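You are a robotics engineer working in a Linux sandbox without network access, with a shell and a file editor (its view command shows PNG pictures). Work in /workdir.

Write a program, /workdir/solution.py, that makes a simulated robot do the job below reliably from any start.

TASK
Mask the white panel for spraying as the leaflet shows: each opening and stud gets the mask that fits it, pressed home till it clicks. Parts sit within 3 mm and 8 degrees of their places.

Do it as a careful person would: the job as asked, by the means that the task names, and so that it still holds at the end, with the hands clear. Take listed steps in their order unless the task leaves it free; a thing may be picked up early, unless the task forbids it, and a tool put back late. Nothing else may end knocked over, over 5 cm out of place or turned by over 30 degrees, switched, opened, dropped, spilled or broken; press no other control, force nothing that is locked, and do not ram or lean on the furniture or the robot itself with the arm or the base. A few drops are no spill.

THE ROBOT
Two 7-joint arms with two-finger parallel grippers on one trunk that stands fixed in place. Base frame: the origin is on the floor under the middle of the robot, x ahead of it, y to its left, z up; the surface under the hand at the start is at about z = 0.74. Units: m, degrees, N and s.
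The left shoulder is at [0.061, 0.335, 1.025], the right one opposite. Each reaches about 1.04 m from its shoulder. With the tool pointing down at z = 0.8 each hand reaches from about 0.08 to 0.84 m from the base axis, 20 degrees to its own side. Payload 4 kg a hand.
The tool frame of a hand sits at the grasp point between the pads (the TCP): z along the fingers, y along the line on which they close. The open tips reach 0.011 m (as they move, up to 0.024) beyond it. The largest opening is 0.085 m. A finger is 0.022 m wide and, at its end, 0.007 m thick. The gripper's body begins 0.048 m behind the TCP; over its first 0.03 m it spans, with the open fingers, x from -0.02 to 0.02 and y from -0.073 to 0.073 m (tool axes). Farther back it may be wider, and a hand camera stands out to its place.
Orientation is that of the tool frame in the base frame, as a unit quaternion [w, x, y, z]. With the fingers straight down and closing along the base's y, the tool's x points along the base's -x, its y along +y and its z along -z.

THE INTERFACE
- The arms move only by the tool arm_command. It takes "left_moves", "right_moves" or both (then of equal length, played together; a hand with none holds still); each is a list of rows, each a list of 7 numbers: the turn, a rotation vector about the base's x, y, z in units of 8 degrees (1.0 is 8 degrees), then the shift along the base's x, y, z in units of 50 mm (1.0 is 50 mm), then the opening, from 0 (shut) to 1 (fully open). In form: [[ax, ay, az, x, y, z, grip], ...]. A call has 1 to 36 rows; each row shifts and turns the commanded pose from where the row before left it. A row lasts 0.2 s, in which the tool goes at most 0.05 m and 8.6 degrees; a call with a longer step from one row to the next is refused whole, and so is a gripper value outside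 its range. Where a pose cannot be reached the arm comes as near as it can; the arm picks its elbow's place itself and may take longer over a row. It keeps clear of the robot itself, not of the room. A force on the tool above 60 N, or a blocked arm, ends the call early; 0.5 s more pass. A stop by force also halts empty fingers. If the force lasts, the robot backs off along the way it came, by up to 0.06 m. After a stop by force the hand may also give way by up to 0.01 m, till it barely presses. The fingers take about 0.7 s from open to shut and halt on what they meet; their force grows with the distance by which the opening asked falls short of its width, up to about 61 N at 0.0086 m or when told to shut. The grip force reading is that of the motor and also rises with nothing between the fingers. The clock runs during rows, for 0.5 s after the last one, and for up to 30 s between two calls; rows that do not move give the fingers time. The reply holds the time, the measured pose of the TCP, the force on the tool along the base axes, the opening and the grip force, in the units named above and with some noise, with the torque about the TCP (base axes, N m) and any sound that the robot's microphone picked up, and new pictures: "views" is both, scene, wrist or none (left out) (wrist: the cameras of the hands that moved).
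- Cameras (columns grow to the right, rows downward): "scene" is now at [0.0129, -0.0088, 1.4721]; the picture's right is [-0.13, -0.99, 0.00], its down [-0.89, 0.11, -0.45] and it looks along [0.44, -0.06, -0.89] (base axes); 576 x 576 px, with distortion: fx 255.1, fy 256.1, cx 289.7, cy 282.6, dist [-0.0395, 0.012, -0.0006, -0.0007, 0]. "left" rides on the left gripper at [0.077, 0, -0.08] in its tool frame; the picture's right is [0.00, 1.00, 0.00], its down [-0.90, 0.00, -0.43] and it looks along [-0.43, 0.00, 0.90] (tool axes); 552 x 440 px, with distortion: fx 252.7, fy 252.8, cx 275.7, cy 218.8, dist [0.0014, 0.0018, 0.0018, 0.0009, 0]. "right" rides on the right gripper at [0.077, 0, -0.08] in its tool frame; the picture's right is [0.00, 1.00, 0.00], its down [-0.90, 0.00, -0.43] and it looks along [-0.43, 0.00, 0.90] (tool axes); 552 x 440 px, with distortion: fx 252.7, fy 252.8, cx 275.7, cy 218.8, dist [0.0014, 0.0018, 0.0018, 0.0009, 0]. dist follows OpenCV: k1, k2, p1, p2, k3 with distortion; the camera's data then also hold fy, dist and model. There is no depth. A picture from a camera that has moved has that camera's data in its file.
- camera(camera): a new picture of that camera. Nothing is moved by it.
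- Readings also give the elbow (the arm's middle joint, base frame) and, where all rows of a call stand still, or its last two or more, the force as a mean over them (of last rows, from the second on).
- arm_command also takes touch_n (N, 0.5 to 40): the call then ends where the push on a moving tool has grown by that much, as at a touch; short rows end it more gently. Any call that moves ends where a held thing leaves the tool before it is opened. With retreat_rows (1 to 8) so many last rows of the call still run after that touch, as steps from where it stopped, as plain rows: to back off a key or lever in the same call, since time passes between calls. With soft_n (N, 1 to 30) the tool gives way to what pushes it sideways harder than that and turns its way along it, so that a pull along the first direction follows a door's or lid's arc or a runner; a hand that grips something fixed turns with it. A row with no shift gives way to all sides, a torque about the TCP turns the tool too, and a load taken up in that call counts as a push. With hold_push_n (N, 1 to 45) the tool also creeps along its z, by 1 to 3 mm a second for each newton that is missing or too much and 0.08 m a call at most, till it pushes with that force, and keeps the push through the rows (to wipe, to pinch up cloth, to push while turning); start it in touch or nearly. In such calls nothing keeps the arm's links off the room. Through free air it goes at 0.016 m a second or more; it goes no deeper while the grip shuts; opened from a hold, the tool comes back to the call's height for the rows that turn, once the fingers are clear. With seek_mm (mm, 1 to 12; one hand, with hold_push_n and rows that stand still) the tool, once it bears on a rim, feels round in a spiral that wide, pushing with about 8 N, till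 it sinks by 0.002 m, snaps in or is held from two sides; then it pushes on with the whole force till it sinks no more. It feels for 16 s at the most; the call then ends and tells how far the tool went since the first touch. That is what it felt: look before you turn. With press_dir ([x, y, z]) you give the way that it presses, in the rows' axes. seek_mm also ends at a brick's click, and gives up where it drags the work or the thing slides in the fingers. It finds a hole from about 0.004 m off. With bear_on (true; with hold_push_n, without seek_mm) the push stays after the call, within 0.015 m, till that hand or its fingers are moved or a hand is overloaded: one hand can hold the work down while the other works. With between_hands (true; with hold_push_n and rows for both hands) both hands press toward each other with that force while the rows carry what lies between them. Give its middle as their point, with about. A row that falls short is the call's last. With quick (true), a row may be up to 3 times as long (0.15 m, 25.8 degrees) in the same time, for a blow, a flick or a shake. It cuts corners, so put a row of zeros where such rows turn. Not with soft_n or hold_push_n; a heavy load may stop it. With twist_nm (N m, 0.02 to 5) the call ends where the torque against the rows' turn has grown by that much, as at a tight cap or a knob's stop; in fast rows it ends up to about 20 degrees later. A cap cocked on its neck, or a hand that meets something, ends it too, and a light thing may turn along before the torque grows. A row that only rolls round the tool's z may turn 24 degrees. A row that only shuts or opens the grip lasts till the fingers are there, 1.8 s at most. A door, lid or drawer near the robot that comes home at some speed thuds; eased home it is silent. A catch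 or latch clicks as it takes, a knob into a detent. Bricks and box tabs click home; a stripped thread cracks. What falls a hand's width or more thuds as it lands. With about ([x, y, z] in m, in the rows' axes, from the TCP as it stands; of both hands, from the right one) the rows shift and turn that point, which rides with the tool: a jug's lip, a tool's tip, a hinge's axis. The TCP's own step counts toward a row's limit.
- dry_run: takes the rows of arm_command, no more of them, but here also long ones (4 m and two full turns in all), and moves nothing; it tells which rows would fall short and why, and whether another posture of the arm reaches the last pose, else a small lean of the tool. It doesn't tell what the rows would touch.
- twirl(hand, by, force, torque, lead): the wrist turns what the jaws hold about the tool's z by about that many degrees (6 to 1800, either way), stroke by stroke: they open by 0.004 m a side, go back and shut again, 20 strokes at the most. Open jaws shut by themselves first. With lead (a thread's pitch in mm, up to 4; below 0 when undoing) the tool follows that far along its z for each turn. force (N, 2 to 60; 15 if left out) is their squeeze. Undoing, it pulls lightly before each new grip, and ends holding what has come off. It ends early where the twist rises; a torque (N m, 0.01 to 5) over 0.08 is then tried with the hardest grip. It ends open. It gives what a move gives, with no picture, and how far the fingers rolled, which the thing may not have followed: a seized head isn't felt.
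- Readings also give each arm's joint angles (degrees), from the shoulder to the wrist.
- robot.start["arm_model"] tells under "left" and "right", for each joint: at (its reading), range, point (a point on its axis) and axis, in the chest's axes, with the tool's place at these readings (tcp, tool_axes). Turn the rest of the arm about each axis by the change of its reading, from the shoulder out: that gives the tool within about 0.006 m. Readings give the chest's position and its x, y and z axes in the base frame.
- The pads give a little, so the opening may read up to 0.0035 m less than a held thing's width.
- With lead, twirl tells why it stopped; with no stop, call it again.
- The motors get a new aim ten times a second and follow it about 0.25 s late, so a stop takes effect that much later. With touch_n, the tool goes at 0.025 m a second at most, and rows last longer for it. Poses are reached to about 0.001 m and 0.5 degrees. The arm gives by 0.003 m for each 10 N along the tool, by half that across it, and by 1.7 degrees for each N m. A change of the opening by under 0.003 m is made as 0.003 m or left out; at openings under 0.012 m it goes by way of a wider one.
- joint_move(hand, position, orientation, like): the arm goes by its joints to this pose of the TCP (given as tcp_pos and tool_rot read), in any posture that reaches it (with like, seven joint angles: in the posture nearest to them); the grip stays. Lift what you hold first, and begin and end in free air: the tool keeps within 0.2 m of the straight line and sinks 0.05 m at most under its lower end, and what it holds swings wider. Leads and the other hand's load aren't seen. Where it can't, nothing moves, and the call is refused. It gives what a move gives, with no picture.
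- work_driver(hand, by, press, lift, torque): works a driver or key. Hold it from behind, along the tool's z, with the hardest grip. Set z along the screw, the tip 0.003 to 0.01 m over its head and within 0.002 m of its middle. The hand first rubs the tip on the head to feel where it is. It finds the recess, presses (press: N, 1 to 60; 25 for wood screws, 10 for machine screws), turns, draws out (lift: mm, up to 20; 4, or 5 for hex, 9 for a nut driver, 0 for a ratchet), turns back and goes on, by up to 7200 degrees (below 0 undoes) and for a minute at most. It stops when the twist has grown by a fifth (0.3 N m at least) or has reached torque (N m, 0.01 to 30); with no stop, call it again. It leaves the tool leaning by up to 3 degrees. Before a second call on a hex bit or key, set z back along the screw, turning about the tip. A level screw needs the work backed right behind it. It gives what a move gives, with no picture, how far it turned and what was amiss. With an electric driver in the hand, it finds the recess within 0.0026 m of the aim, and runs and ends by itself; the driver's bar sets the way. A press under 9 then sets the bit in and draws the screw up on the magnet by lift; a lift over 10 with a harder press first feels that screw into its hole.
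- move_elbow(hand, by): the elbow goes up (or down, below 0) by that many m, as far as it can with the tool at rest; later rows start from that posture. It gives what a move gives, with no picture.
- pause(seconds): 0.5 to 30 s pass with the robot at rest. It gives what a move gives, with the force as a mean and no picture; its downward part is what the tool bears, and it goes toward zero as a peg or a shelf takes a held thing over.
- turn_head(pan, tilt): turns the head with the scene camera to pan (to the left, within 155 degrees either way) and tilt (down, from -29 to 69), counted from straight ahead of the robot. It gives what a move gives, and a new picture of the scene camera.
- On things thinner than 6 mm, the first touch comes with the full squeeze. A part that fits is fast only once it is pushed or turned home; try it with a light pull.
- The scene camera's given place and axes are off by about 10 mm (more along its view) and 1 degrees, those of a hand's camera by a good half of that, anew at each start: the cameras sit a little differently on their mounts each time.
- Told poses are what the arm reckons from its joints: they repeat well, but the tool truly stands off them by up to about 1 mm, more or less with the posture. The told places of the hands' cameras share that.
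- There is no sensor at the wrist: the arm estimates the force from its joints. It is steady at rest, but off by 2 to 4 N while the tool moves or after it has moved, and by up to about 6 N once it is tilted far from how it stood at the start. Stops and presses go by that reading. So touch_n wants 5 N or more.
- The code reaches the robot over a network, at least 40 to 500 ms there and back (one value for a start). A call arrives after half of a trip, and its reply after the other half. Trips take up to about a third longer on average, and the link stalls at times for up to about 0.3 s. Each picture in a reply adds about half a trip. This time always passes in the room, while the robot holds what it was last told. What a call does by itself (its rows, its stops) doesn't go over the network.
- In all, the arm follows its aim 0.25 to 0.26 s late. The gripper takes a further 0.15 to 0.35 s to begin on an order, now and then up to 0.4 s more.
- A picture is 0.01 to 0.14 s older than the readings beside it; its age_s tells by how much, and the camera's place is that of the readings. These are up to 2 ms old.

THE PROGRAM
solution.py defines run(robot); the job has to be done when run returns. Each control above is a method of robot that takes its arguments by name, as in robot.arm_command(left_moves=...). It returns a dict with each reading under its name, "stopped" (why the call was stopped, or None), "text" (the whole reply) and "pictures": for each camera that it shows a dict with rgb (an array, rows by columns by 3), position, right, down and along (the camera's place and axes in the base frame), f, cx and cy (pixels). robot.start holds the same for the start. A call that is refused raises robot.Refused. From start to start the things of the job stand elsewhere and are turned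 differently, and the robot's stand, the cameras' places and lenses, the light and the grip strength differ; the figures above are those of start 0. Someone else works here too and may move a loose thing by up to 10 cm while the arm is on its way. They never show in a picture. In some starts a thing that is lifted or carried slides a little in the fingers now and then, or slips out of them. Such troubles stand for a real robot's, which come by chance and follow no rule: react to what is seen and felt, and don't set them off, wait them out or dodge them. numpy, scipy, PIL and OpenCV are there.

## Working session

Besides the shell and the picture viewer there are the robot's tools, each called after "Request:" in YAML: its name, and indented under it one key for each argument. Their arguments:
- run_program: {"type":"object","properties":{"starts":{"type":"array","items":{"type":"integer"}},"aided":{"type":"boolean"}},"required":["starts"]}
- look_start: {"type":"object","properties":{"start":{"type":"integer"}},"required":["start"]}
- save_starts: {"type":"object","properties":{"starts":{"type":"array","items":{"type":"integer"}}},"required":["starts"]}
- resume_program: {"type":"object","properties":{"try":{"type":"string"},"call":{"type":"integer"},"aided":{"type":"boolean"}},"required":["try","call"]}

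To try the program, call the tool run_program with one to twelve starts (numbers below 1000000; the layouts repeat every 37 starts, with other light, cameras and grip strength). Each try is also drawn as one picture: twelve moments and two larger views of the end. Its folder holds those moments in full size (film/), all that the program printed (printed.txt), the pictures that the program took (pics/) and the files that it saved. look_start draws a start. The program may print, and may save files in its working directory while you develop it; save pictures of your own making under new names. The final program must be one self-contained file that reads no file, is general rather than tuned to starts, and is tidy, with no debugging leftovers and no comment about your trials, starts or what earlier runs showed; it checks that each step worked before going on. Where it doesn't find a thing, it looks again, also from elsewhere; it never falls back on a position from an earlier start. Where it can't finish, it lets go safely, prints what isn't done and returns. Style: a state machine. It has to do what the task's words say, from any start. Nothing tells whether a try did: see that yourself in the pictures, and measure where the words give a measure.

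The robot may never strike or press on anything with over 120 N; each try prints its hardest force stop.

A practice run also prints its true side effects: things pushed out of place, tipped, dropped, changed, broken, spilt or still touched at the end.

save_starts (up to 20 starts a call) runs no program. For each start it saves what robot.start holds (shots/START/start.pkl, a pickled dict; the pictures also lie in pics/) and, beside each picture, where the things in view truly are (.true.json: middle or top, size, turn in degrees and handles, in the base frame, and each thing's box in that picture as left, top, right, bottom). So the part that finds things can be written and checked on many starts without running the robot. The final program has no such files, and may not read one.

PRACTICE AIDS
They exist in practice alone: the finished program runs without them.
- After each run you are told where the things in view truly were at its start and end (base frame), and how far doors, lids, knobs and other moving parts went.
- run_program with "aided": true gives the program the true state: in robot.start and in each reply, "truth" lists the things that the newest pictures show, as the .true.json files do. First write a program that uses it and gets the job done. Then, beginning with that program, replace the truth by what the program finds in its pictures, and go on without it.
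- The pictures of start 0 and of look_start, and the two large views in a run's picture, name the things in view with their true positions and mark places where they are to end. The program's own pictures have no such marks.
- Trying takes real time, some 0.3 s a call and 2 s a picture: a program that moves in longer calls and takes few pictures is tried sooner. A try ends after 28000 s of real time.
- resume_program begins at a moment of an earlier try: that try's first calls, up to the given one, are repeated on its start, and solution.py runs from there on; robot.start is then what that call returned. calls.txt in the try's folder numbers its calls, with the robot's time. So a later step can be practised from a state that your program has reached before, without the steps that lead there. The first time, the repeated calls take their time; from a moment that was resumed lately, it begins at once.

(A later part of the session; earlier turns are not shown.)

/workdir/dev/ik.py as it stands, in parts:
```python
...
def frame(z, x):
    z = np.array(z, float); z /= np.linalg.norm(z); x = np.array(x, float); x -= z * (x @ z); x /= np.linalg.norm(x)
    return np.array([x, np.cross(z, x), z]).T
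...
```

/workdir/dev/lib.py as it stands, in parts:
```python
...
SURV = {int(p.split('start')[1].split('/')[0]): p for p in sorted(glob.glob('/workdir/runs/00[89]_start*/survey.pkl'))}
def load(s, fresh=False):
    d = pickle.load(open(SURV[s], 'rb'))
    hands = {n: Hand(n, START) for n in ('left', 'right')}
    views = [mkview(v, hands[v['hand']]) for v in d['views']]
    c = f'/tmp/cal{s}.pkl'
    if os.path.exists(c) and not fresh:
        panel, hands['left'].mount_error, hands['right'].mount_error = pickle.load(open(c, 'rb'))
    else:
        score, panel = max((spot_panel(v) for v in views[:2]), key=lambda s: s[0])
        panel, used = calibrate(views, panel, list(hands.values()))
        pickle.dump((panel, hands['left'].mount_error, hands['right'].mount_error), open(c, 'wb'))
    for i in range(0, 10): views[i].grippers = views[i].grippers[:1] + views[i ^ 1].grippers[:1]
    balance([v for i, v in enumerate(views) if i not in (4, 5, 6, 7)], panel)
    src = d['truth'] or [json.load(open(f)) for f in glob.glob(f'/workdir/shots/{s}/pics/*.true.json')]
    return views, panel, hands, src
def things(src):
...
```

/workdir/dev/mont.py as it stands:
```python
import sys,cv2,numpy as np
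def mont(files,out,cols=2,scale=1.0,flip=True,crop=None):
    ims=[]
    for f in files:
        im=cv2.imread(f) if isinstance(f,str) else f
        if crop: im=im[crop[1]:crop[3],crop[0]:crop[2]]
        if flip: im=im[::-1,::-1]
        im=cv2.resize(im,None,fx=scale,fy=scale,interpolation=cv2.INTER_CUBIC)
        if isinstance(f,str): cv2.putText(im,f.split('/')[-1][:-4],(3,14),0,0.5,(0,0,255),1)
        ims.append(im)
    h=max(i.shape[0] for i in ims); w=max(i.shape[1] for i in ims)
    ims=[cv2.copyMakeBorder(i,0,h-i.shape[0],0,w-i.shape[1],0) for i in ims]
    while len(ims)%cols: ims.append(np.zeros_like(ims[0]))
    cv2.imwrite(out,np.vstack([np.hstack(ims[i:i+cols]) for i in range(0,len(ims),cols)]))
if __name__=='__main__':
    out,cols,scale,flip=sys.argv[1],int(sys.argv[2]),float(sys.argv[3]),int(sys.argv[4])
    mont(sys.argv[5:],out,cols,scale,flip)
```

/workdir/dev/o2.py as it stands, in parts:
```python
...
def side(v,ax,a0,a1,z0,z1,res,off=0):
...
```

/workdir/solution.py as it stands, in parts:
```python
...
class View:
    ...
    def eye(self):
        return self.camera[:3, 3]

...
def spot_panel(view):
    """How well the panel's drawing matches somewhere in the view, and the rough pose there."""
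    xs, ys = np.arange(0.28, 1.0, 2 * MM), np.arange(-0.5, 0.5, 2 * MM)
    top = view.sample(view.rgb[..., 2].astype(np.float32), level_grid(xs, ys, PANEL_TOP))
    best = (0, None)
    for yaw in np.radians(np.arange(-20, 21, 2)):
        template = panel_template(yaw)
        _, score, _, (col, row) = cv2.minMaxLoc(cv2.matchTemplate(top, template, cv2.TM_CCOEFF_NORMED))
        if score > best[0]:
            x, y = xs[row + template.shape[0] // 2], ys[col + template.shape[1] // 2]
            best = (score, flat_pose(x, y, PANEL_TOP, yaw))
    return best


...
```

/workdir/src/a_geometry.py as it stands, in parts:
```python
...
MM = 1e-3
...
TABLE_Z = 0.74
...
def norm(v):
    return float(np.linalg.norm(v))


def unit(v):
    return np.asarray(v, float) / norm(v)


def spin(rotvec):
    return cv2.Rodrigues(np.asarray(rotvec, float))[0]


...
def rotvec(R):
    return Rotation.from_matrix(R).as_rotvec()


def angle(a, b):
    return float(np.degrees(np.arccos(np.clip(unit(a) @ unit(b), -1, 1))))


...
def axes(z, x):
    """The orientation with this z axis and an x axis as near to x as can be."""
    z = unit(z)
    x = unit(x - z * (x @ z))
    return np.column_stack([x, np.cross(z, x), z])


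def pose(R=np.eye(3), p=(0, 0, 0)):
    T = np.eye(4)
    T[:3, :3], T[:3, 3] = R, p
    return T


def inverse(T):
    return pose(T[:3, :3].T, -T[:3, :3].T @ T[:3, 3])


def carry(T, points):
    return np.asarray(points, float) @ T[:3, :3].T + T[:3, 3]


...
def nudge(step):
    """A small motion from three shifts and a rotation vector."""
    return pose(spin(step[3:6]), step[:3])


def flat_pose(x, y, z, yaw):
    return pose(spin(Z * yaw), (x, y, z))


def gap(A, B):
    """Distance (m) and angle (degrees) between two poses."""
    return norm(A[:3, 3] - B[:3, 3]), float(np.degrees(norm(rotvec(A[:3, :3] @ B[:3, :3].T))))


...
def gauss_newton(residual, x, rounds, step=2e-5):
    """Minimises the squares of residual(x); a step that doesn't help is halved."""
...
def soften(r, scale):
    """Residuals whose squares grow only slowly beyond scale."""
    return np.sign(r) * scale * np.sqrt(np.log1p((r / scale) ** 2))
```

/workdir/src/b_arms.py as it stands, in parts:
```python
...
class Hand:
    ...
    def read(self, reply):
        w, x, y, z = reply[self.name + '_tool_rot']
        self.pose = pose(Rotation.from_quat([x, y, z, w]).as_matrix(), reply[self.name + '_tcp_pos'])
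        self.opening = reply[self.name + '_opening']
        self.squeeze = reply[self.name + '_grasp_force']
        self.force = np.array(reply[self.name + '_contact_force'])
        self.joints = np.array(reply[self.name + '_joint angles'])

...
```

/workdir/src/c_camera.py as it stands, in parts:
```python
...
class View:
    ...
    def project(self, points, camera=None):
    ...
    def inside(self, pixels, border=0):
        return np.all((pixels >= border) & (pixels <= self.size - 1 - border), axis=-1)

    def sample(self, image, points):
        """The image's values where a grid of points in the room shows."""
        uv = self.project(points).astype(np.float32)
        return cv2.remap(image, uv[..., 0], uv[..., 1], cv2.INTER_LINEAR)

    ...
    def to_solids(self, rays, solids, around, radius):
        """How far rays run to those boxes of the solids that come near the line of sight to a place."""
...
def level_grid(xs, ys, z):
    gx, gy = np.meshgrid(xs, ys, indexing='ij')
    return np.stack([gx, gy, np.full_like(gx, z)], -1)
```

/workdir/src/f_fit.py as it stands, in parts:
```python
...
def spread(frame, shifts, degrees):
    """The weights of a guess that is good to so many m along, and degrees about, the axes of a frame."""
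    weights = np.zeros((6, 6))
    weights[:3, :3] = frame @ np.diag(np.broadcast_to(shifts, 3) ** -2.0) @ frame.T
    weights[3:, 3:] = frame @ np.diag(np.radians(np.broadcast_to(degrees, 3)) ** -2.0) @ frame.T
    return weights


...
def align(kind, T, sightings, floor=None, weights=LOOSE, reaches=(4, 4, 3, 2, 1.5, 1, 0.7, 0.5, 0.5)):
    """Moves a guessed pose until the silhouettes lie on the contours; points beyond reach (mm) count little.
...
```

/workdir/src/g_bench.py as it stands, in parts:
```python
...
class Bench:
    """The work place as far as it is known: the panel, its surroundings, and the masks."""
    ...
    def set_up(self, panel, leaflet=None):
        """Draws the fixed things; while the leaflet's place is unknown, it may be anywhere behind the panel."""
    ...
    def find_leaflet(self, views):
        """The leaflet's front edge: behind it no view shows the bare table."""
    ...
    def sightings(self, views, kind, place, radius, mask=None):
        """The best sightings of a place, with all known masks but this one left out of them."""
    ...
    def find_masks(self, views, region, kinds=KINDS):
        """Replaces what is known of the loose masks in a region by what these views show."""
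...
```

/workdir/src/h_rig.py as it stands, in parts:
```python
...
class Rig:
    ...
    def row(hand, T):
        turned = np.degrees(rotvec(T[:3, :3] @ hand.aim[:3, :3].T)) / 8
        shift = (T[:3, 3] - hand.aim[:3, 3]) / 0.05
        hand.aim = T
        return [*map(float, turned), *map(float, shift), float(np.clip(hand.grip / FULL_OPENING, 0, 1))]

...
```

View /tmp/m.png

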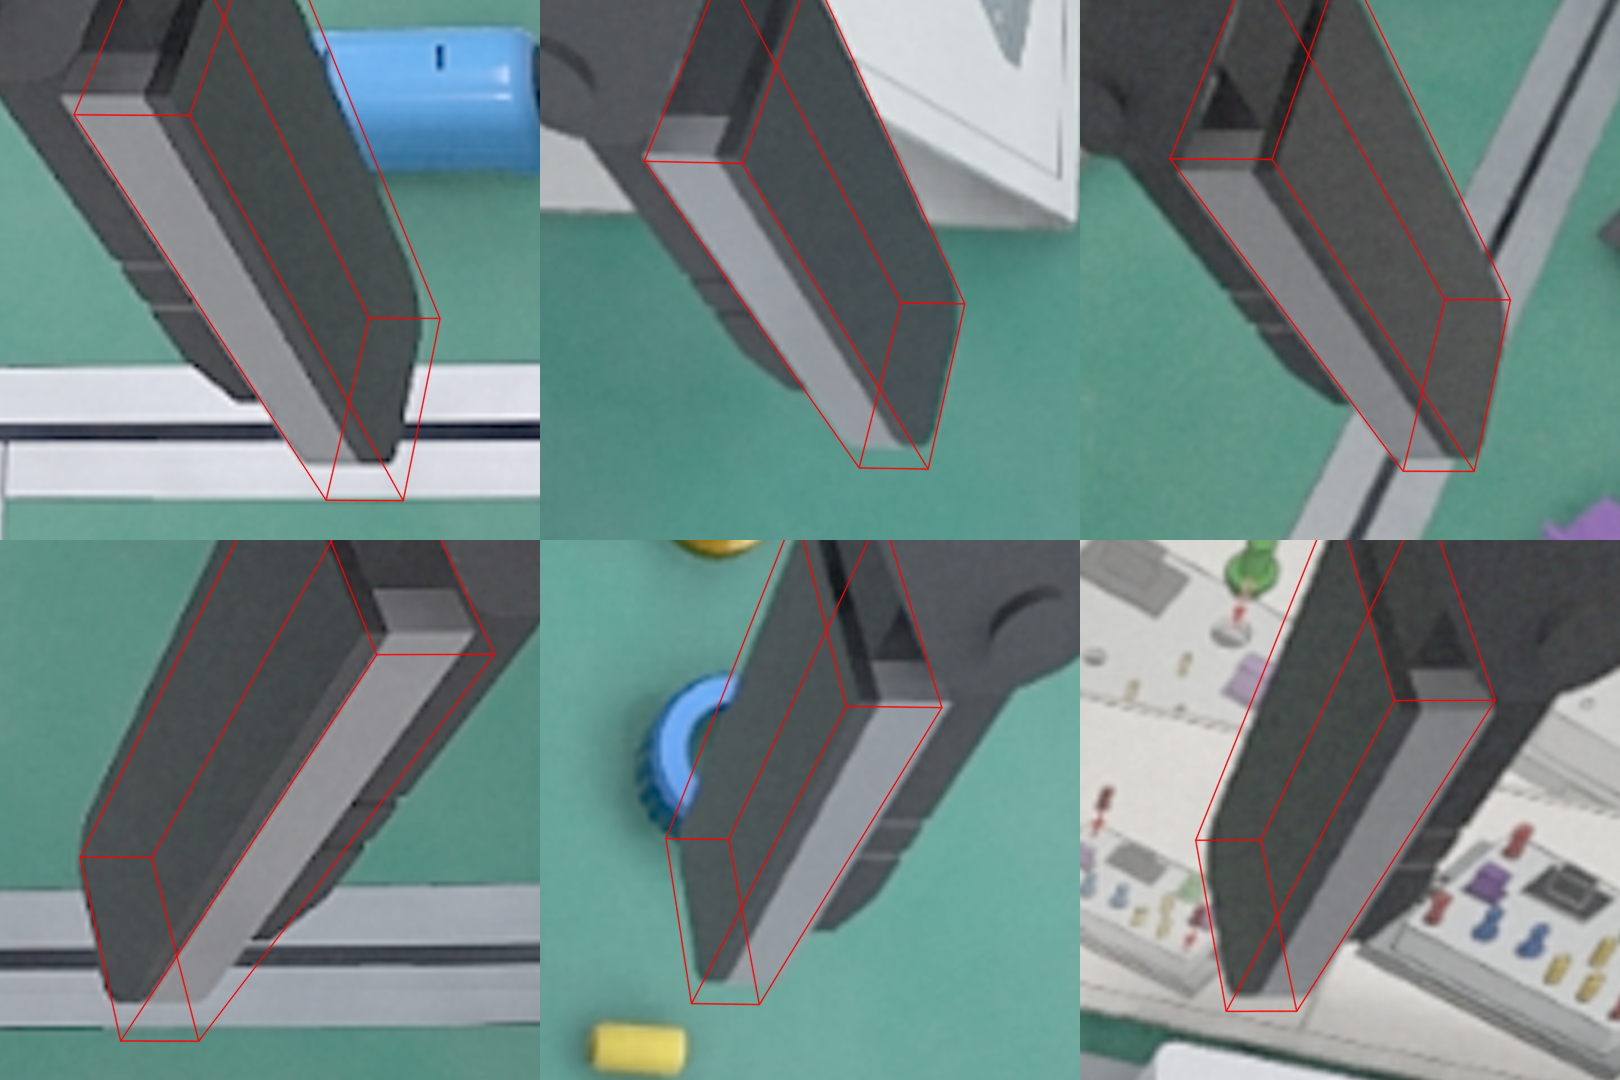

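```bash
cd /workdir; cat > src/d_panel.py <<'E'


# ---------------------------------------------------------------- landmarks: the panel, the racks, the pads

PANEL_TOP = TABLE_Z + 42 * MM
PANEL_HALF = (65, 110)
ROUND_HOLES = ((48, 94, 3.7), (48, -94, 3.7), (-48, 94, 3.7), (-48, -94, 3.7),
               (36, -44, 12), (-30, 12, 7), (-36, 52, 7))
SQUARE_HOLES = ((36, 30, 14, 28), (0, 82, 4.4, 12.1), (0, -82, 4.4, 12.1))
RACKS, RACK_LEVEL = ((-25, 225, 100, 55), (-25, -225, 100, 55)), -28
ARM_SLACK = np.array([0.7, 0.7, 0.7, 3, 3, 3]) * MM
MOUNT_SLACK = np.array([8, 8, 8, 20, 20, 20]) * MM


def edge(start, end, dark, spacing):
    """Marks along an edge given in mm. Each is a point, the edge's direction, and the way to its dark side."""
    points = np.linspace(start, end, int(3 + norm(np.subtract(end, start)) / spacing))
    return [(point * MM, unit(np.subtract(end, start)), dark) for point in points]


def rectangle(x, y, hx, hy, z, outward, corner, spacing):
    marks = []
    for n, reach, length in ((X, hx, hy), (-X, hx, hy), (Y, hy, hx), (-Y, hy, hx)):
        middle, span = (x, y, z) + n * (reach + 0.15 * outward), np.cross(Z, n) * (length - corner)
        marks += edge(middle - span, middle + span, outward * n, spacing)
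    return marks


def panel_marks():
    marks = rectangle(0, 0, *PANEL_HALF, 0, 1, 12, 8)
    for hole in SQUARE_HOLES:
        marks += rectangle(*hole, 0, -1, 2, 8)
    for x, y, r in ROUND_HOLES:
        for a in np.linspace(0, 2 * np.pi, int(10 + 2 * r), endpoint=False):
            n = spin(Z * a) @ X
            marks.append((((x, y, 0) + (r - 0.15) * n) * MM, np.cross(Z, n), -n))
    return marks


def pad_marks(side):
    """The edges of a fully open finger's pad, in the tool frame."""
    inner, backing, outer = 42.5 * side, 43.7 * side, 49.3 * side
    return (edge((-11, inner, -22), (-11, inner, 6), X, 3) + edge((-7, inner, 11), (7, inner, 11), -Z, 2)
            + edge((11, backing, -23), (11, backing, 7), -side * Y, 3)
            + edge((11, outer, -23), (11, outer, -2), side * Y, 3))


PANEL_MARKS = np.array(panel_marks())
BENCH_MARKS = np.array(panel_marks() + [mark for rack in RACKS for mark in rectangle(*rack, RACK_LEVEL, 1, 12, 8)])
PAD_MARKS = np.array(pad_marks(1) + pad_marks(-1))


def panel_template(yaw):
    grid = level_grid(np.arange(-90.0, 91), np.arange(-130.0, 131), 0) @ spin(Z * yaw)
    x, y = grid[..., 0], grid[..., 1]
    shade = np.where((abs(x) < PANEL_HALF[0]) & (abs(y) < PANEL_HALF[1]), 1, 0.4)
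    for a, b, r in ROUND_HOLES:
        shade[np.hypot(x - a, y - b) < r] = 0
    for a, b, hx, hy in SQUARE_HOLES:
        shade[(abs(x - a) < hx) & (abs(y - b) < hy)] = 0
    return cv2.GaussianBlur(shade.astype(np.float32), (0, 0), 1.5)[::2, ::2]


def spot_panel(view, yaws=range(-20, 21, 2)):
    """How well the panel's drawing matches somewhere in the view, and the rough pose there."""
    xs, ys = np.arange(0.28, 1.0, 2 * MM), np.arange(-0.5, 0.5, 2 * MM)
    top = view.sample(view.rgb[..., 2].astype(np.float32), level_grid(xs, ys, PANEL_TOP))
    best = (0, None)
    for yaw in np.radians(yaws):
        template = panel_template(yaw)
        _, score, _, (col, row) = cv2.minMaxLoc(cv2.matchTemplate(top, template, cv2.TM_CCOEFF_NORMED))
        if score > best[0]:
            x, y = xs[row + template.shape[0] // 2], ys[col + template.shape[1] // 2]
            best = (score, flat_pose(x, y, PANEL_TOP, yaw))
    return best


class Trace:
    """Marks that were found in a picture, within reach pixels of where they were expected."""

    def __init__(self, view, image, frame, marks, reach, solids=(), dimmest=0.62):
        self.view = view
        points = carry(frame, marks[:, 0])
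        uv = view.project(points)
        along, dark = (view.project(points + 1e-4 * marks[:, i] @ frame[:3, :3].T) - uv for i in (1, 2))
        across = along[:, ::-1] * (1, -1) / (np.linalg.norm(along, axis=1)[:, None] + 1e-12)
        across *= np.sign((dark * across).sum(1))[:, None]
        steps = np.arange(-reach - 2, reach + 2.01, 0.25)
        scan = uv[:, None] + across[:, None] * steps[None, :, None]
        distances = np.linalg.norm(points - view.eye, axis=1)
        good = view.inside(scan, 1).all(1) & ((points - view.eye) @ view.camera[:3, 2] > 0.5 * distances)
        good &= view.to_solids((points - view.eye) / distances[:, None], solids, points[0], 1) > distances
        shade = map_coordinates(image.astype(float), [scan[..., 1], scan[..., 0]], order=1)
        bright = np.percentile(shade[good, 0], 75) if good.any() else 255
        fall = -4 * gaussian_filter1d(shade, 2, axis=1, order=1)
        middle = fall[:, 1:-1]
        peaks = (middle > fall[:, :-2]) & (middle >= fall[:, 2:]) & (abs(steps[1:-1]) <= reach)
        peaks &= middle > np.maximum(0.04 * bright, 0.3 * middle.max(1, keepdims=True))
        good &= peaks.any(1) & (shade[:, 0] > dimmest * bright)
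        k, i = peaks.argmax(1) + 1, np.arange(len(uv))
        a, b, c = fall[i, k - 1], fall[i, k], fall[i, k + 1]
        offset = steps[k] + 0.125 * (a - c) / np.minimum(a - 2 * b + c, -1e-9)
        self.points, self.pixels, self.across = marks[good, 0], (uv + across * offset[:, None])[good], across[good]

    def errors(self, camera, frame):
        return ((self.view.project(carry(frame, self.points), camera) - self.pixels) * self.across).sum(1)


def register(view, panel, marks, slack, reaches, solids=()):
    """Corrects one view's camera by the landmarks. Returns how many agree, and the covariance of its pose."""
    base, image = view.told @ view.hand.mount_error, view.rgb.min(2)
    for reach in reaches:
        trace = Trace(view, image, panel, marks, reach, list(solids) + view.grippers)

        def residual(x):
            return np.concatenate([soften(trace.errors(base @ nudge(x), panel), 0.15 * reach) / 0.5, x / slack])

        view.local = nudge(gauss_newton(residual, small_step(view.local), 6))
    errors = trace.errors(view.camera, panel)
    agree = abs(errors) < 0.8
    J = np.column_stack([trace.errors(view.camera @ nudge(1e-5 * e), panel) - errors for e in np.eye(6)])[agree] / 1e-5
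    return int(agree.sum()), np.linalg.inv(J.T @ J + np.diag(slack ** -2.0))


def centre_on_panel(view, panel):
    """Moves a view's camera so that the panel shows where it is expected; False if it doesn't show."""
    score, seen = spot_panel(view, np.degrees(rotvec(panel[:3, :3])[2]) + np.arange(-4, 5, 2))
    if score < 0.55 or gap(seen, panel)[0] > 0.04:
        return False
    view.local = inverse(view.camera) @ panel @ inverse(seen) @ view.camera @ view.local
    return True


def trace_pads(views, reach):
    """The pads' edges in the mean of one hand's pictures, in which only the open fingers stand still."""
    image = np.mean([np.sqrt(view.rgb[..., 1].astype(float)) for view in views], axis=0)
    return Trace(views[0], image, views[0].tool, PAD_MARKS, reach, dimmest=0)


def adjust(hands, panel, cameras, pads):
    """Sets the cameras' mounts so that they best explain the registered cameras and the pads; returns the panel."""
    def unpack(x):
        return {hand: nudge(x[6 * i:6 * i + 6]) for i, hand in enumerate(hands)}, panel @ flat_pose(*x[-4:])

    def residual(x):
        mounts, moved = unpack(x)
        out = [x[:-4] / np.tile(MOUNT_SLACK, len(hands)), [(moved[2, 3] - PANEL_TOP) / MM]]
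        for view, camera, weight in cameras:
            miss = inverse(moved @ inverse(panel) @ camera) @ view.told @ mounts[view.hand]
            out.append(soften(weight @ small_step(miss), 3))
        for trace in pads:
            out.append(soften(trace.errors(trace.view.told @ mounts[trace.view.hand], trace.view.tool), 1))
        return np.concatenate(out)

    start = np.concatenate([small_step(hand.mount_error) for hand in hands] + [np.zeros(4)])
    mounts, moved = unpack(gauss_newton(residual, start, 12))
    for hand in hands:
        hand.mount_error = mounts[hand]
    return moved


def calibrate(views, panel, hands):
    """Finds how the cameras sit on their hands. Returns the panel's exact pose and the views that show it."""
    for pad_reach in (0, 7, 3):
        cameras = []
        for view in views:
            if pad_reach or centre_on_panel(view, panel):
                marks, reaches = (BENCH_MARKS, (4, 2, 1.5)) if pad_reach else (PANEL_MARKS, (5, 3, 2, 1.5))
                count, covariance = register(view, panel, marks, 2 * MOUNT_SLACK, reaches)
                if count >= 90:
                    weight = np.linalg.cholesky(np.linalg.inv(covariance + np.diag(ARM_SLACK ** 2))).T
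                    cameras.append((view, view.camera, weight))
            view.local = np.eye(4)
        pads = [trace_pads([view for view in views if view.hand is hand], pad_reach) for hand in hands if pad_reach]
        panel = adjust(hands, panel, cameras, pads)
    return panel, [view for view, _, _ in cameras]


def balance(views, panel):
    """Takes each camera's white from the panel's top."""
    spots = carry(panel, level_grid(np.arange(-55, 56, 10) * MM, np.arange(-100, 101, 10) * MM, 0))
    for hand in {view.hand for view in views}:
        shades = np.vstack([view.sample(view.rgb, spots)[view.inside(view.project(spots), 2)]
                            for view in views if view.hand is hand])
        hand.white = np.median(shades[shades.min(1) >= np.percentile(shades.min(1), 25)], axis=0)
E
python3 - <<'E'
s=open('/workdir/src/a_geometry.py').read()
s=s.replace('''def flat_pose(''','''def small_step(T):
    return np.concatenate([T[:3, 3], rotvec(T[:3, :3])])


def flat_pose(''')
open('/workdir/src/a_geometry.py','w').write(s)
s=open('/workdir/dev/lib.py').read()
s=s.replace("    c = f'/tmp/cal{s}.pkl'\n","    c = f'/tmp/cal{s}.pkl'\n    for i in range(0, 10): views[i].grippers = views[i].grippers[:1] + views[i ^ 1].grippers[:1]\n")
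open('/workdir/dev/lib.py','w').write(s)
E
cat > dev/k2.py <<'E'
import sys; sys.path.insert(0,'dev')
from lib import *
import lib
E=[];RK=[]
for s in SURV:
    t0=time.time(); views,panel,h,t=load(s,True); row=[]
    for hand in h.values():
        tr=trace_pads([v for v in views if v.hand is hand],3); e=tr.errors(tr.view.camera,tr.view.tool); p=tr.points/MM
        g=[p[:,0]==-11,p[:,2]==11,(p[:,0]==11)&(abs(p[:,1])<46),abs(p[:,1])>46]
        r=[np.median(e[k&(p[:,1]*sg>0)]) if (k&(p[:,1]*sg>0)).any() else np.nan for sg in (1,-1) for k in g]; E.append(r); row.append('%d'%len(e)+str(np.round(r,1)))
    miss=[]
    for v in views:
        n,cov=register(v,panel,BENCH_MARKS,2*MOUNT_SLACK,(4,2,1.5))
        tr=Trace(v,v.rgb.min(2),panel,BENCH_MARKS,1.5,v.grippers); e=tr.errors(v.camera,panel)
        if n>200: miss.append(small_step(v.local)/MM); RK+= [(p,x*norm(carry(panel,p)-v.eye)/v.focal[0]/MM) for p,x in zip(tr.points/MM,e)]
    print(s,(panel[:3,3]/MM).round(1),'yaw %.1f'%(rotvec(panel[:3,:3])[2]/MM),*row,len(miss),np.sqrt(np.mean(np.square(miss),0)).round(1),'t%.0f'%(time.time()-t0))
print('pad mean',np.nanmean(E,0).round(2),'sd',np.nanstd(E,0).round(2))
P=np.array([p for p,_ in RK]);e=np.array([x for _,x in RK])
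for sg in (1,-1):
    k=(P[:,2]<-5)&(P[:,1]*sg>0)
    print('rack',[np.median(e[k&c]).round(2) for c in (P[:,0]>74,P[:,0]<-124,abs(P[:,1])>279,abs(P[:,1])<171)])
k=P[:,2]>-5;print('panel',[np.median(e[k&c]).round(2) for c in (P[:,0]>64,P[:,0]<-64,P[:,1]>109,P[:,1]<-109)])
E
python3 dev/k2.py
```

```text
0 [624.  -99.7 781.1] yaw 1.5 90[-0.5  0.1  0.2  0.5 -0.5 -0.2  0.   0.6] 90[-0.1 -0.1  0.6  0.6 -0.   0.   0.5  0.8] 8 [1.4 0.7 0.6 1.6 1.9 0.8] t2
4 [725.  -49.6 781.6] yaw -1.5 90[-0.1  0.1  0.5  0.8 -0.2  0.1  0.3  0.8] 90[-0.1 -0.3  0.6  0.6 -0.2 -0.1  0.3  0.6] 8 [1.1 0.5 0.6 2.3 1.1 0.6] t2
1 [624.3   0.6 780.7] yaw -0.8 90[-0.1 -0.2  0.4  0.6 -0.2 -0.   0.4  0.7] 90[-0.3 -0.4  0.1  0.7 -0.6  0.2  0.2  0.4] 8 [1.8 0.7 0.4 3.1 1.6 1.6] t2
10 [ 574.7 -100.3  781.3] yaw -2.9 90[-0.1 -0.1  0.4  0.7 -0.4  0.1  0.2  0.7] 90[-0.1 -0.2  0.4  0.7 -0.3  0.1  0.4  0.6] 8 [0.9 0.7 0.4 1.9 1.  0.6] t2
14 [ 624.3 -100.1  781.5] yaw -1.9 90[-0.2 -0.   0.5  0.7 -0.2 -0.1  0.2  0.9] 90[-0.5 -0.1  0.   0.5 -0.6  0.  -0.1  0.4] 8 [1.5 0.8 0.6 3.7 2.6 0.9] t2
15 [676.  -99.5 781.9] yaw 1.8 90[-0.1 -0.1  0.7  0.7 -0.1 -0.1  0.6  0.8] 90[-0.4  0.3  0.2  0.5 -0.4  0.2  0.1  0.6] 8 [1.2 1.3 0.7 2.1 1.  0.9] t2
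16 [725.8  -0.5 781.5] yaw 0.6 90[-0.4 -0.1  0.4  0.5 -0.4 -0.1  0.2  0.6] 90[-0.1  0.1  0.3  0.7 -0.2  0.1  0.3  0.7] 8 [0.8 0.9 0.6 1.6 1.3 0.5] t2
2 [575.1 -99.3 781.4] yaw 1.2 90[-0.1 -0.1  0.6  0.7 -0.1 -0.2  0.6  0.9] 90[ 0.1  0.1  0.5  0.8  0.  -0.   0.3  1. ] 8 [0.8 1.  0.7 1.6 1.2 0.7] t2
3 [574.5  49.8 781.1] yaw -1.5 90[-0.4  0.2  0.1  0.5 -0.4 -0.1  0.   0.6] 90[-0.1 -0.2  0.4  0.6 -0.1 -0.2  0.4  0.8] 8 [1.6 0.8 0.5 2.1 1.4 0.6] t2
5 [574.6   0.7 781.5] yaw 2.6 90[-0.5 -0.   0.2  0.3 -0.6 -0.3 -0.   0.7] 90[-0.2  0.1  0.2  0.7 -0.1 -0.1  0.2  0.8] 8 [1.7 1.2 0.8 2.4 1.3 1.1] t2
6 [574.9   0.1 781.4] yaw -0.2 90[-0.2 -0.1  0.3  0.6 -0.1 -0.2  0.4  0.9] 90[-0.1 -0.   0.4  0.7 -0.2 -0.   0.3  0.7] 8 [1.5 0.5 0.2 0.8 0.9 0.7] t2
8 [625.5   0.1 781.5] yaw 0.3 90[-0.3  0.1  0.5  0.5 -0.2 -0.1  0.3  0.8] 90[-0.2  0.1  0.5  0.7 -0.1 -0.   0.4  0.6] 8 [1.  0.8 0.4 1.  0.8 0.8] t2
pad mean [-0.21 -0.05  0.37  0.62 -0.26 -0.04  0.28  0.71] sd [0.15 0.15 0.18 0.12 0.18 0.13 0.17 0.15]
rack [np.float64(91.52), np.float64(51.38), np.float64(1.72), np.float64(-16.26)]
rack [np.float64(73.33), np.float64(64.81), np.float64(22.86), np.float64(-1.31)]
panel [np.float64(-11.67), np.float64(-0.42), np.float64(-14.85), np.float64(-21.81)]
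```

```bash
cd /workdir; sed -i 's/inner, backing, outer = 42.5 \* side, 43.7 \* side, 49.3 \* side/inner, backing, outer = 42.5 * side, 43.85 * side, 49 * side/; s/edge((-11, inner, -22), (-11, inner, 6), X, 3)/edge((-10.8, inner, -22), (-10.8, inner, 6), X, 3)/' src/d_panel.py
python3 - <<'E'
s=open('/workdir/dev/lib.py').read()
s=s.replace("    return views, panel, hands, src","""    for v in views:
        register(v, panel, BENCH_MARKS, 2 * ARM_SLACK, (3, 1.5)); v.doubt = 0.8 * MM
    return views, panel, hands, src""")
s=s.replace("views[i].grippers[:1] + views[i ^ 1].grippers[:1]\n    balance","views[i].grippers[:1] + views[i ^ 1].grippers[:1]\n    balance")
open('/workdir/dev/lib.py','w').write(s)
E
rm /tmp/cal*.pkl; python3 dev/g1.py | grep -v "rejected window" | cut -c1-330
cat > dev/c1.py <<'E'
import sys; sys.path.insert(0,'dev')
from lib import *
rows=[]
for s in SURV:
    views,panel,h,t=load(s); b=Bench(panel); b.set_up(panel,b.find_leaflet(views)); b.find_masks(views,lambda p: carry(inverse(panel),p)[...,1]>-0.42,[CAP])
    for m in b.loose:
        tiles=[]
        for z,sg in ((CAP.foot,-1),(CAP.top,1)):
            c=carry(m.pose,Z*z)
            vs=sorted([v for v in views if b.sightings([v],CAP,m.middle,2*CAP.radius,m)],key=lambda v:-unit(v.eye-c)@m.axis*sg/norm(v.eye-c))[:2]
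            for v in vs:
                f=align(CAP,m.pose,b.sightings([v],CAP,m.middle,2*CAP.radius,m),None,spread(np.eye(3),0.01,0.1))
                R=axes(sg*m.axis,Z+0.01*X); g=carry(pose(R,carry(f.pose,Z*z)),level_grid(np.arange(8,-8,-.25)*MM,np.arange(8,-8,-.25)*MM,0))
                im=v.sample(v.rgb,g)[...,::-1].copy(); cv2.putText(im,'%d'%angle(v.eye-c,sg*m.axis),(0,10),0,0.35,(0,0,255)); tiles.append(im)
        rows.append(np.hstack(tiles+[np.zeros((64,14,3),np.uint8)]))
mont(rows,'/tmp/m.png',5,1.2,flip=False)
E
python3 dev/c1.py
```

```text
== start 0 leaflet err None []
bla:0.93/-0,-1,-0/0 pur:0.90/-2,-0,-1/0 pur:0.89/-1,-0,-1/0 gre:0.95/-1,-1,-1/0 blu:0.88/-1,-0,0/-1 blu:0.91/-0,-0,0/-1 yel:0.90/-0,0,0/0 yel:0.87/-1,-0,0/-0 yel:0.90/-1,1,-1/0 red:0.85/-1,-0,-0/-0 red:0.84/-2,-0,-0/-0 red:0.86/-0,-0,-0/-0 red:0.84/-1,-0,-0/-0 t 9.7
== start 4 leaflet err None []
bla:0.94/1,0,-0/0 pur:0.92/0,0,-1/0 pur:0.90/0,0,-1/0 gre:0.94/-0,-0,-1/0 blu:0.89/-0,-0,0/-1 blu:0.91/0,-0,0/-1 yel:0.89/-1,0,0/0 yel:0.91/-0,-0,0/-0 yel:0.90/-0,0,0/0 red:0.85/-0,-0,-0/-0 red:0.87/1,1,-0/-0 red:0.85/-0,1,-0/-0 red:0.86/-0,0,-0/-0 t 9.0
== start 1 leaflet err [0.7 1.5] -0.0
bla:0.93/0,1,-0/0 pur:0.89/-1,1,-1/0 pur:0.90/-1,1,-1/0 gre:0.94/-1,2,-1/0 blu:0.86/-1,1,0/-1 blu:0.89/-1,1,0/-1 yel:0.87/0,1,0/0 yel:0.88/-1,1,0/-0 yel:0.88/-1,2,0/-0 red:0.88/-1,0,-0/-0 red:0.87/-0,0,-0/-0 red:0.85/-0,1,-0/-0 red:0.88/-1,0,-0/-0 t 8.7
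== start 10 leaflet err [ 1.2 -0.8] -0.1
rejected cap [ -94. -516.    8.] 25 None
bla:0.95/1,-1,0/0 pur:0.90/1,0,-1/0 pur:0.90/-0,-0,-1/0 gre:0.92/-1,0,-1/0 blu:0.90/-0,-0,0/-1 blu:0.90/-0,0,0/-1 yel:0.89/-1,-0,-0/-0 yel:0.87/-0,-1,0/-0 yel:0.88/-1,0,-0/0 red:0.88/0,0,-0/-0 red:0.88/-1,0,-0/-0 red:0.86/-1,0,-0/-0 red:0.88/-0,-1,-0/-0 t 9.3
EXTRA cap [ -92. -503.   14.] 0.69 60
EXTRA cap [ -78. -491.   11.] 0.68 25
EXTRA cap [ -85. -477.    7.] 0.75 93
== start 14 leaflet err [ 0.8 -0.5] -0.1
bla:0.97/-0,-0,-1/0 pur:0.90/-0,-0,-1/0 pur:0.88/-1,0,-1/0 gre:0.92/-2,1,-1/0 blu:0.87/-1,0,0/-1 blu:0.86/-1,0,0/-1 yel:0.76/-1,-0,-1/-0 yel:0.88/-1,-1,0/0 yel:0.85/-1,0,0/-0 red:0.86/-0,0,-0/-0 red:0.88/-1,-0,-0/-0 red:0.86/-1,1,-0/-0 red:0.84/-2,-1,-0/-0 t 9.1
== start 15 leaflet err [2.5 0.9] 0.1
bla:0.95/0,0,0/0 pur:0.90/0,-1,-1/0 pur:0.91/1,-0,0/1 gre:0.93/1,1,-0/0 blu:0.84/1,-0,0/-1 yel:0.90/1,0,0/0 yel:0.86/1,-0,0/-0 yel:0.86/1,0,0/-0 red:0.87/0,0,-0/-0 red:0.89/1,-0,-0/-0 red:0.86/1,-0,-0/-0 red:0.87/0,0,-0/-0 blu:0.84/2,0,0/-1 t 8.8
== start 16 leaflet err [ 2.3 -1. ] 0.0
bla:0.93/1,-0,0/0 pur:0.89/2,-1,-1/0 pur:0.90/1,-0,-1/0 gre:0.94/1,-1,-1/0 blu:0.89/1,-1,0/-1 blu:0.90/1,-0,0/-1 yel:0.88/1,-1,0/0 yel:0.89/1,-0,0/-0 yel:0.78/1,-1,-0/-0 red:0.88/0,-0,-0/-0 red:0.82/0,-1,-0/-0 red:0.80/1,-1,-0/-0 red:0.86/1,-1,-0/-0 t 9.6
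== start 2 leaflet err [2.6 0. ] 0.1
bla:0.93/-0,0,-0/0 pur:0.90/-1,0,-1/0 pur:0.91/-0,1,-1/0 gre:0.93/1,1,-1/0 blu:0.92/0,1,0/-1 blu:0.90/0,0,0/-1 yel:0.90/1,1,0/0 yel:0.86/1,1,0/0 yel:0.88/0,1,-0/-0 red:0.86/-1,1,-0/-0 red:0.89/0,0,-0/-0 red:0.87/-0,1,-0/-0 red:0.89/-0,0,-0/-1 t 7.6
== start 3 leaflet err [ 2.  -0.2] -0.1
bla:0.90/-2,-1,-0/0 pur:0.88/1,-0,-1/0 pur:0.88/-0,-0,-1/0 gre:0.92/-1,-1,-1/0 blu:0.90/-1,0,0/-1 blu:0.89/-0,-0,0/-1 yel:0.88/-1,-0,0/-0 yel:0.90/-1,-0,0/-0 yel:0.87/-0,0,0/-0 red:0.84/-0,0,-0/-0 red:0.85/-1,-1,-0/-0 red:0.88/-0,-0,-0/-0 red:0.84/0,-1,-0/-0 t 8.7
== start 5 leaflet err [1.  1.3] 0.2
bla:0.93/-1,1,-0/0 pur:0.88/-1,-0,-1/0 pur:0.87/-2,0,-1/0 gre:0.94/0,0,-1/0 blu:0.88/-1,0,0/-1 blu:0.88/-1,0,0/-1 yel:0.91/-0,1,0/-0 yel:0.88/-0,0,0/-0 yel:0.84/-0,1,0/0 red:0.87/-1,-0,-0/-0 red:0.87/-0,-0,-0/-1 red:0.83/-1,0,-0/-0 red:0.86/-1,-0,-0/-0 t 7.9
== start 6 leaflet err [1.4 0.1] 0.0
bla:0.94/-1,-0,-0/0 pur:0.90/0,-0,-1/0 pur:0.91/-0,-1,-1/0 gre:0.94/-0,-0,0/1 blu:0.89/-0,-0,0/-1 blu:0.87/0,0,0/-1 yel:0.89/-0,0,0/-0 yel:0.90/0,-0,0/-0 yel:0.88/-0,0,0/0 red:0.86/0,-0,-0/-0 red:0.86/0,0,-0/-0 red:0.86/0,-0,-0/-0 red:0.85/-0,0,-0/-0 t 8.2
== start 8 leaflet err [3.  1.2] 0.0
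bla:0.94/-0,-1,-0/0 pur:0.91/1,-1,-1/1 pur:0.90/0,-0,-1/0 gre:0.95/0,-0,0/-0 blu:0.90/1,-0,0/-1 blu:0.90/1,-0,0/-1 yel:0.89/0,0,0/0 yel:0.90/1,0,0/-0 yel:0.86/1,-0,-0/0 red:0.85/0,-0,-0/-0 red:0.84/0,0,-1/-0 red:0.85/1,-0,-0/-0 red:0.85/0,-0,-0/-0 t 10.1
```

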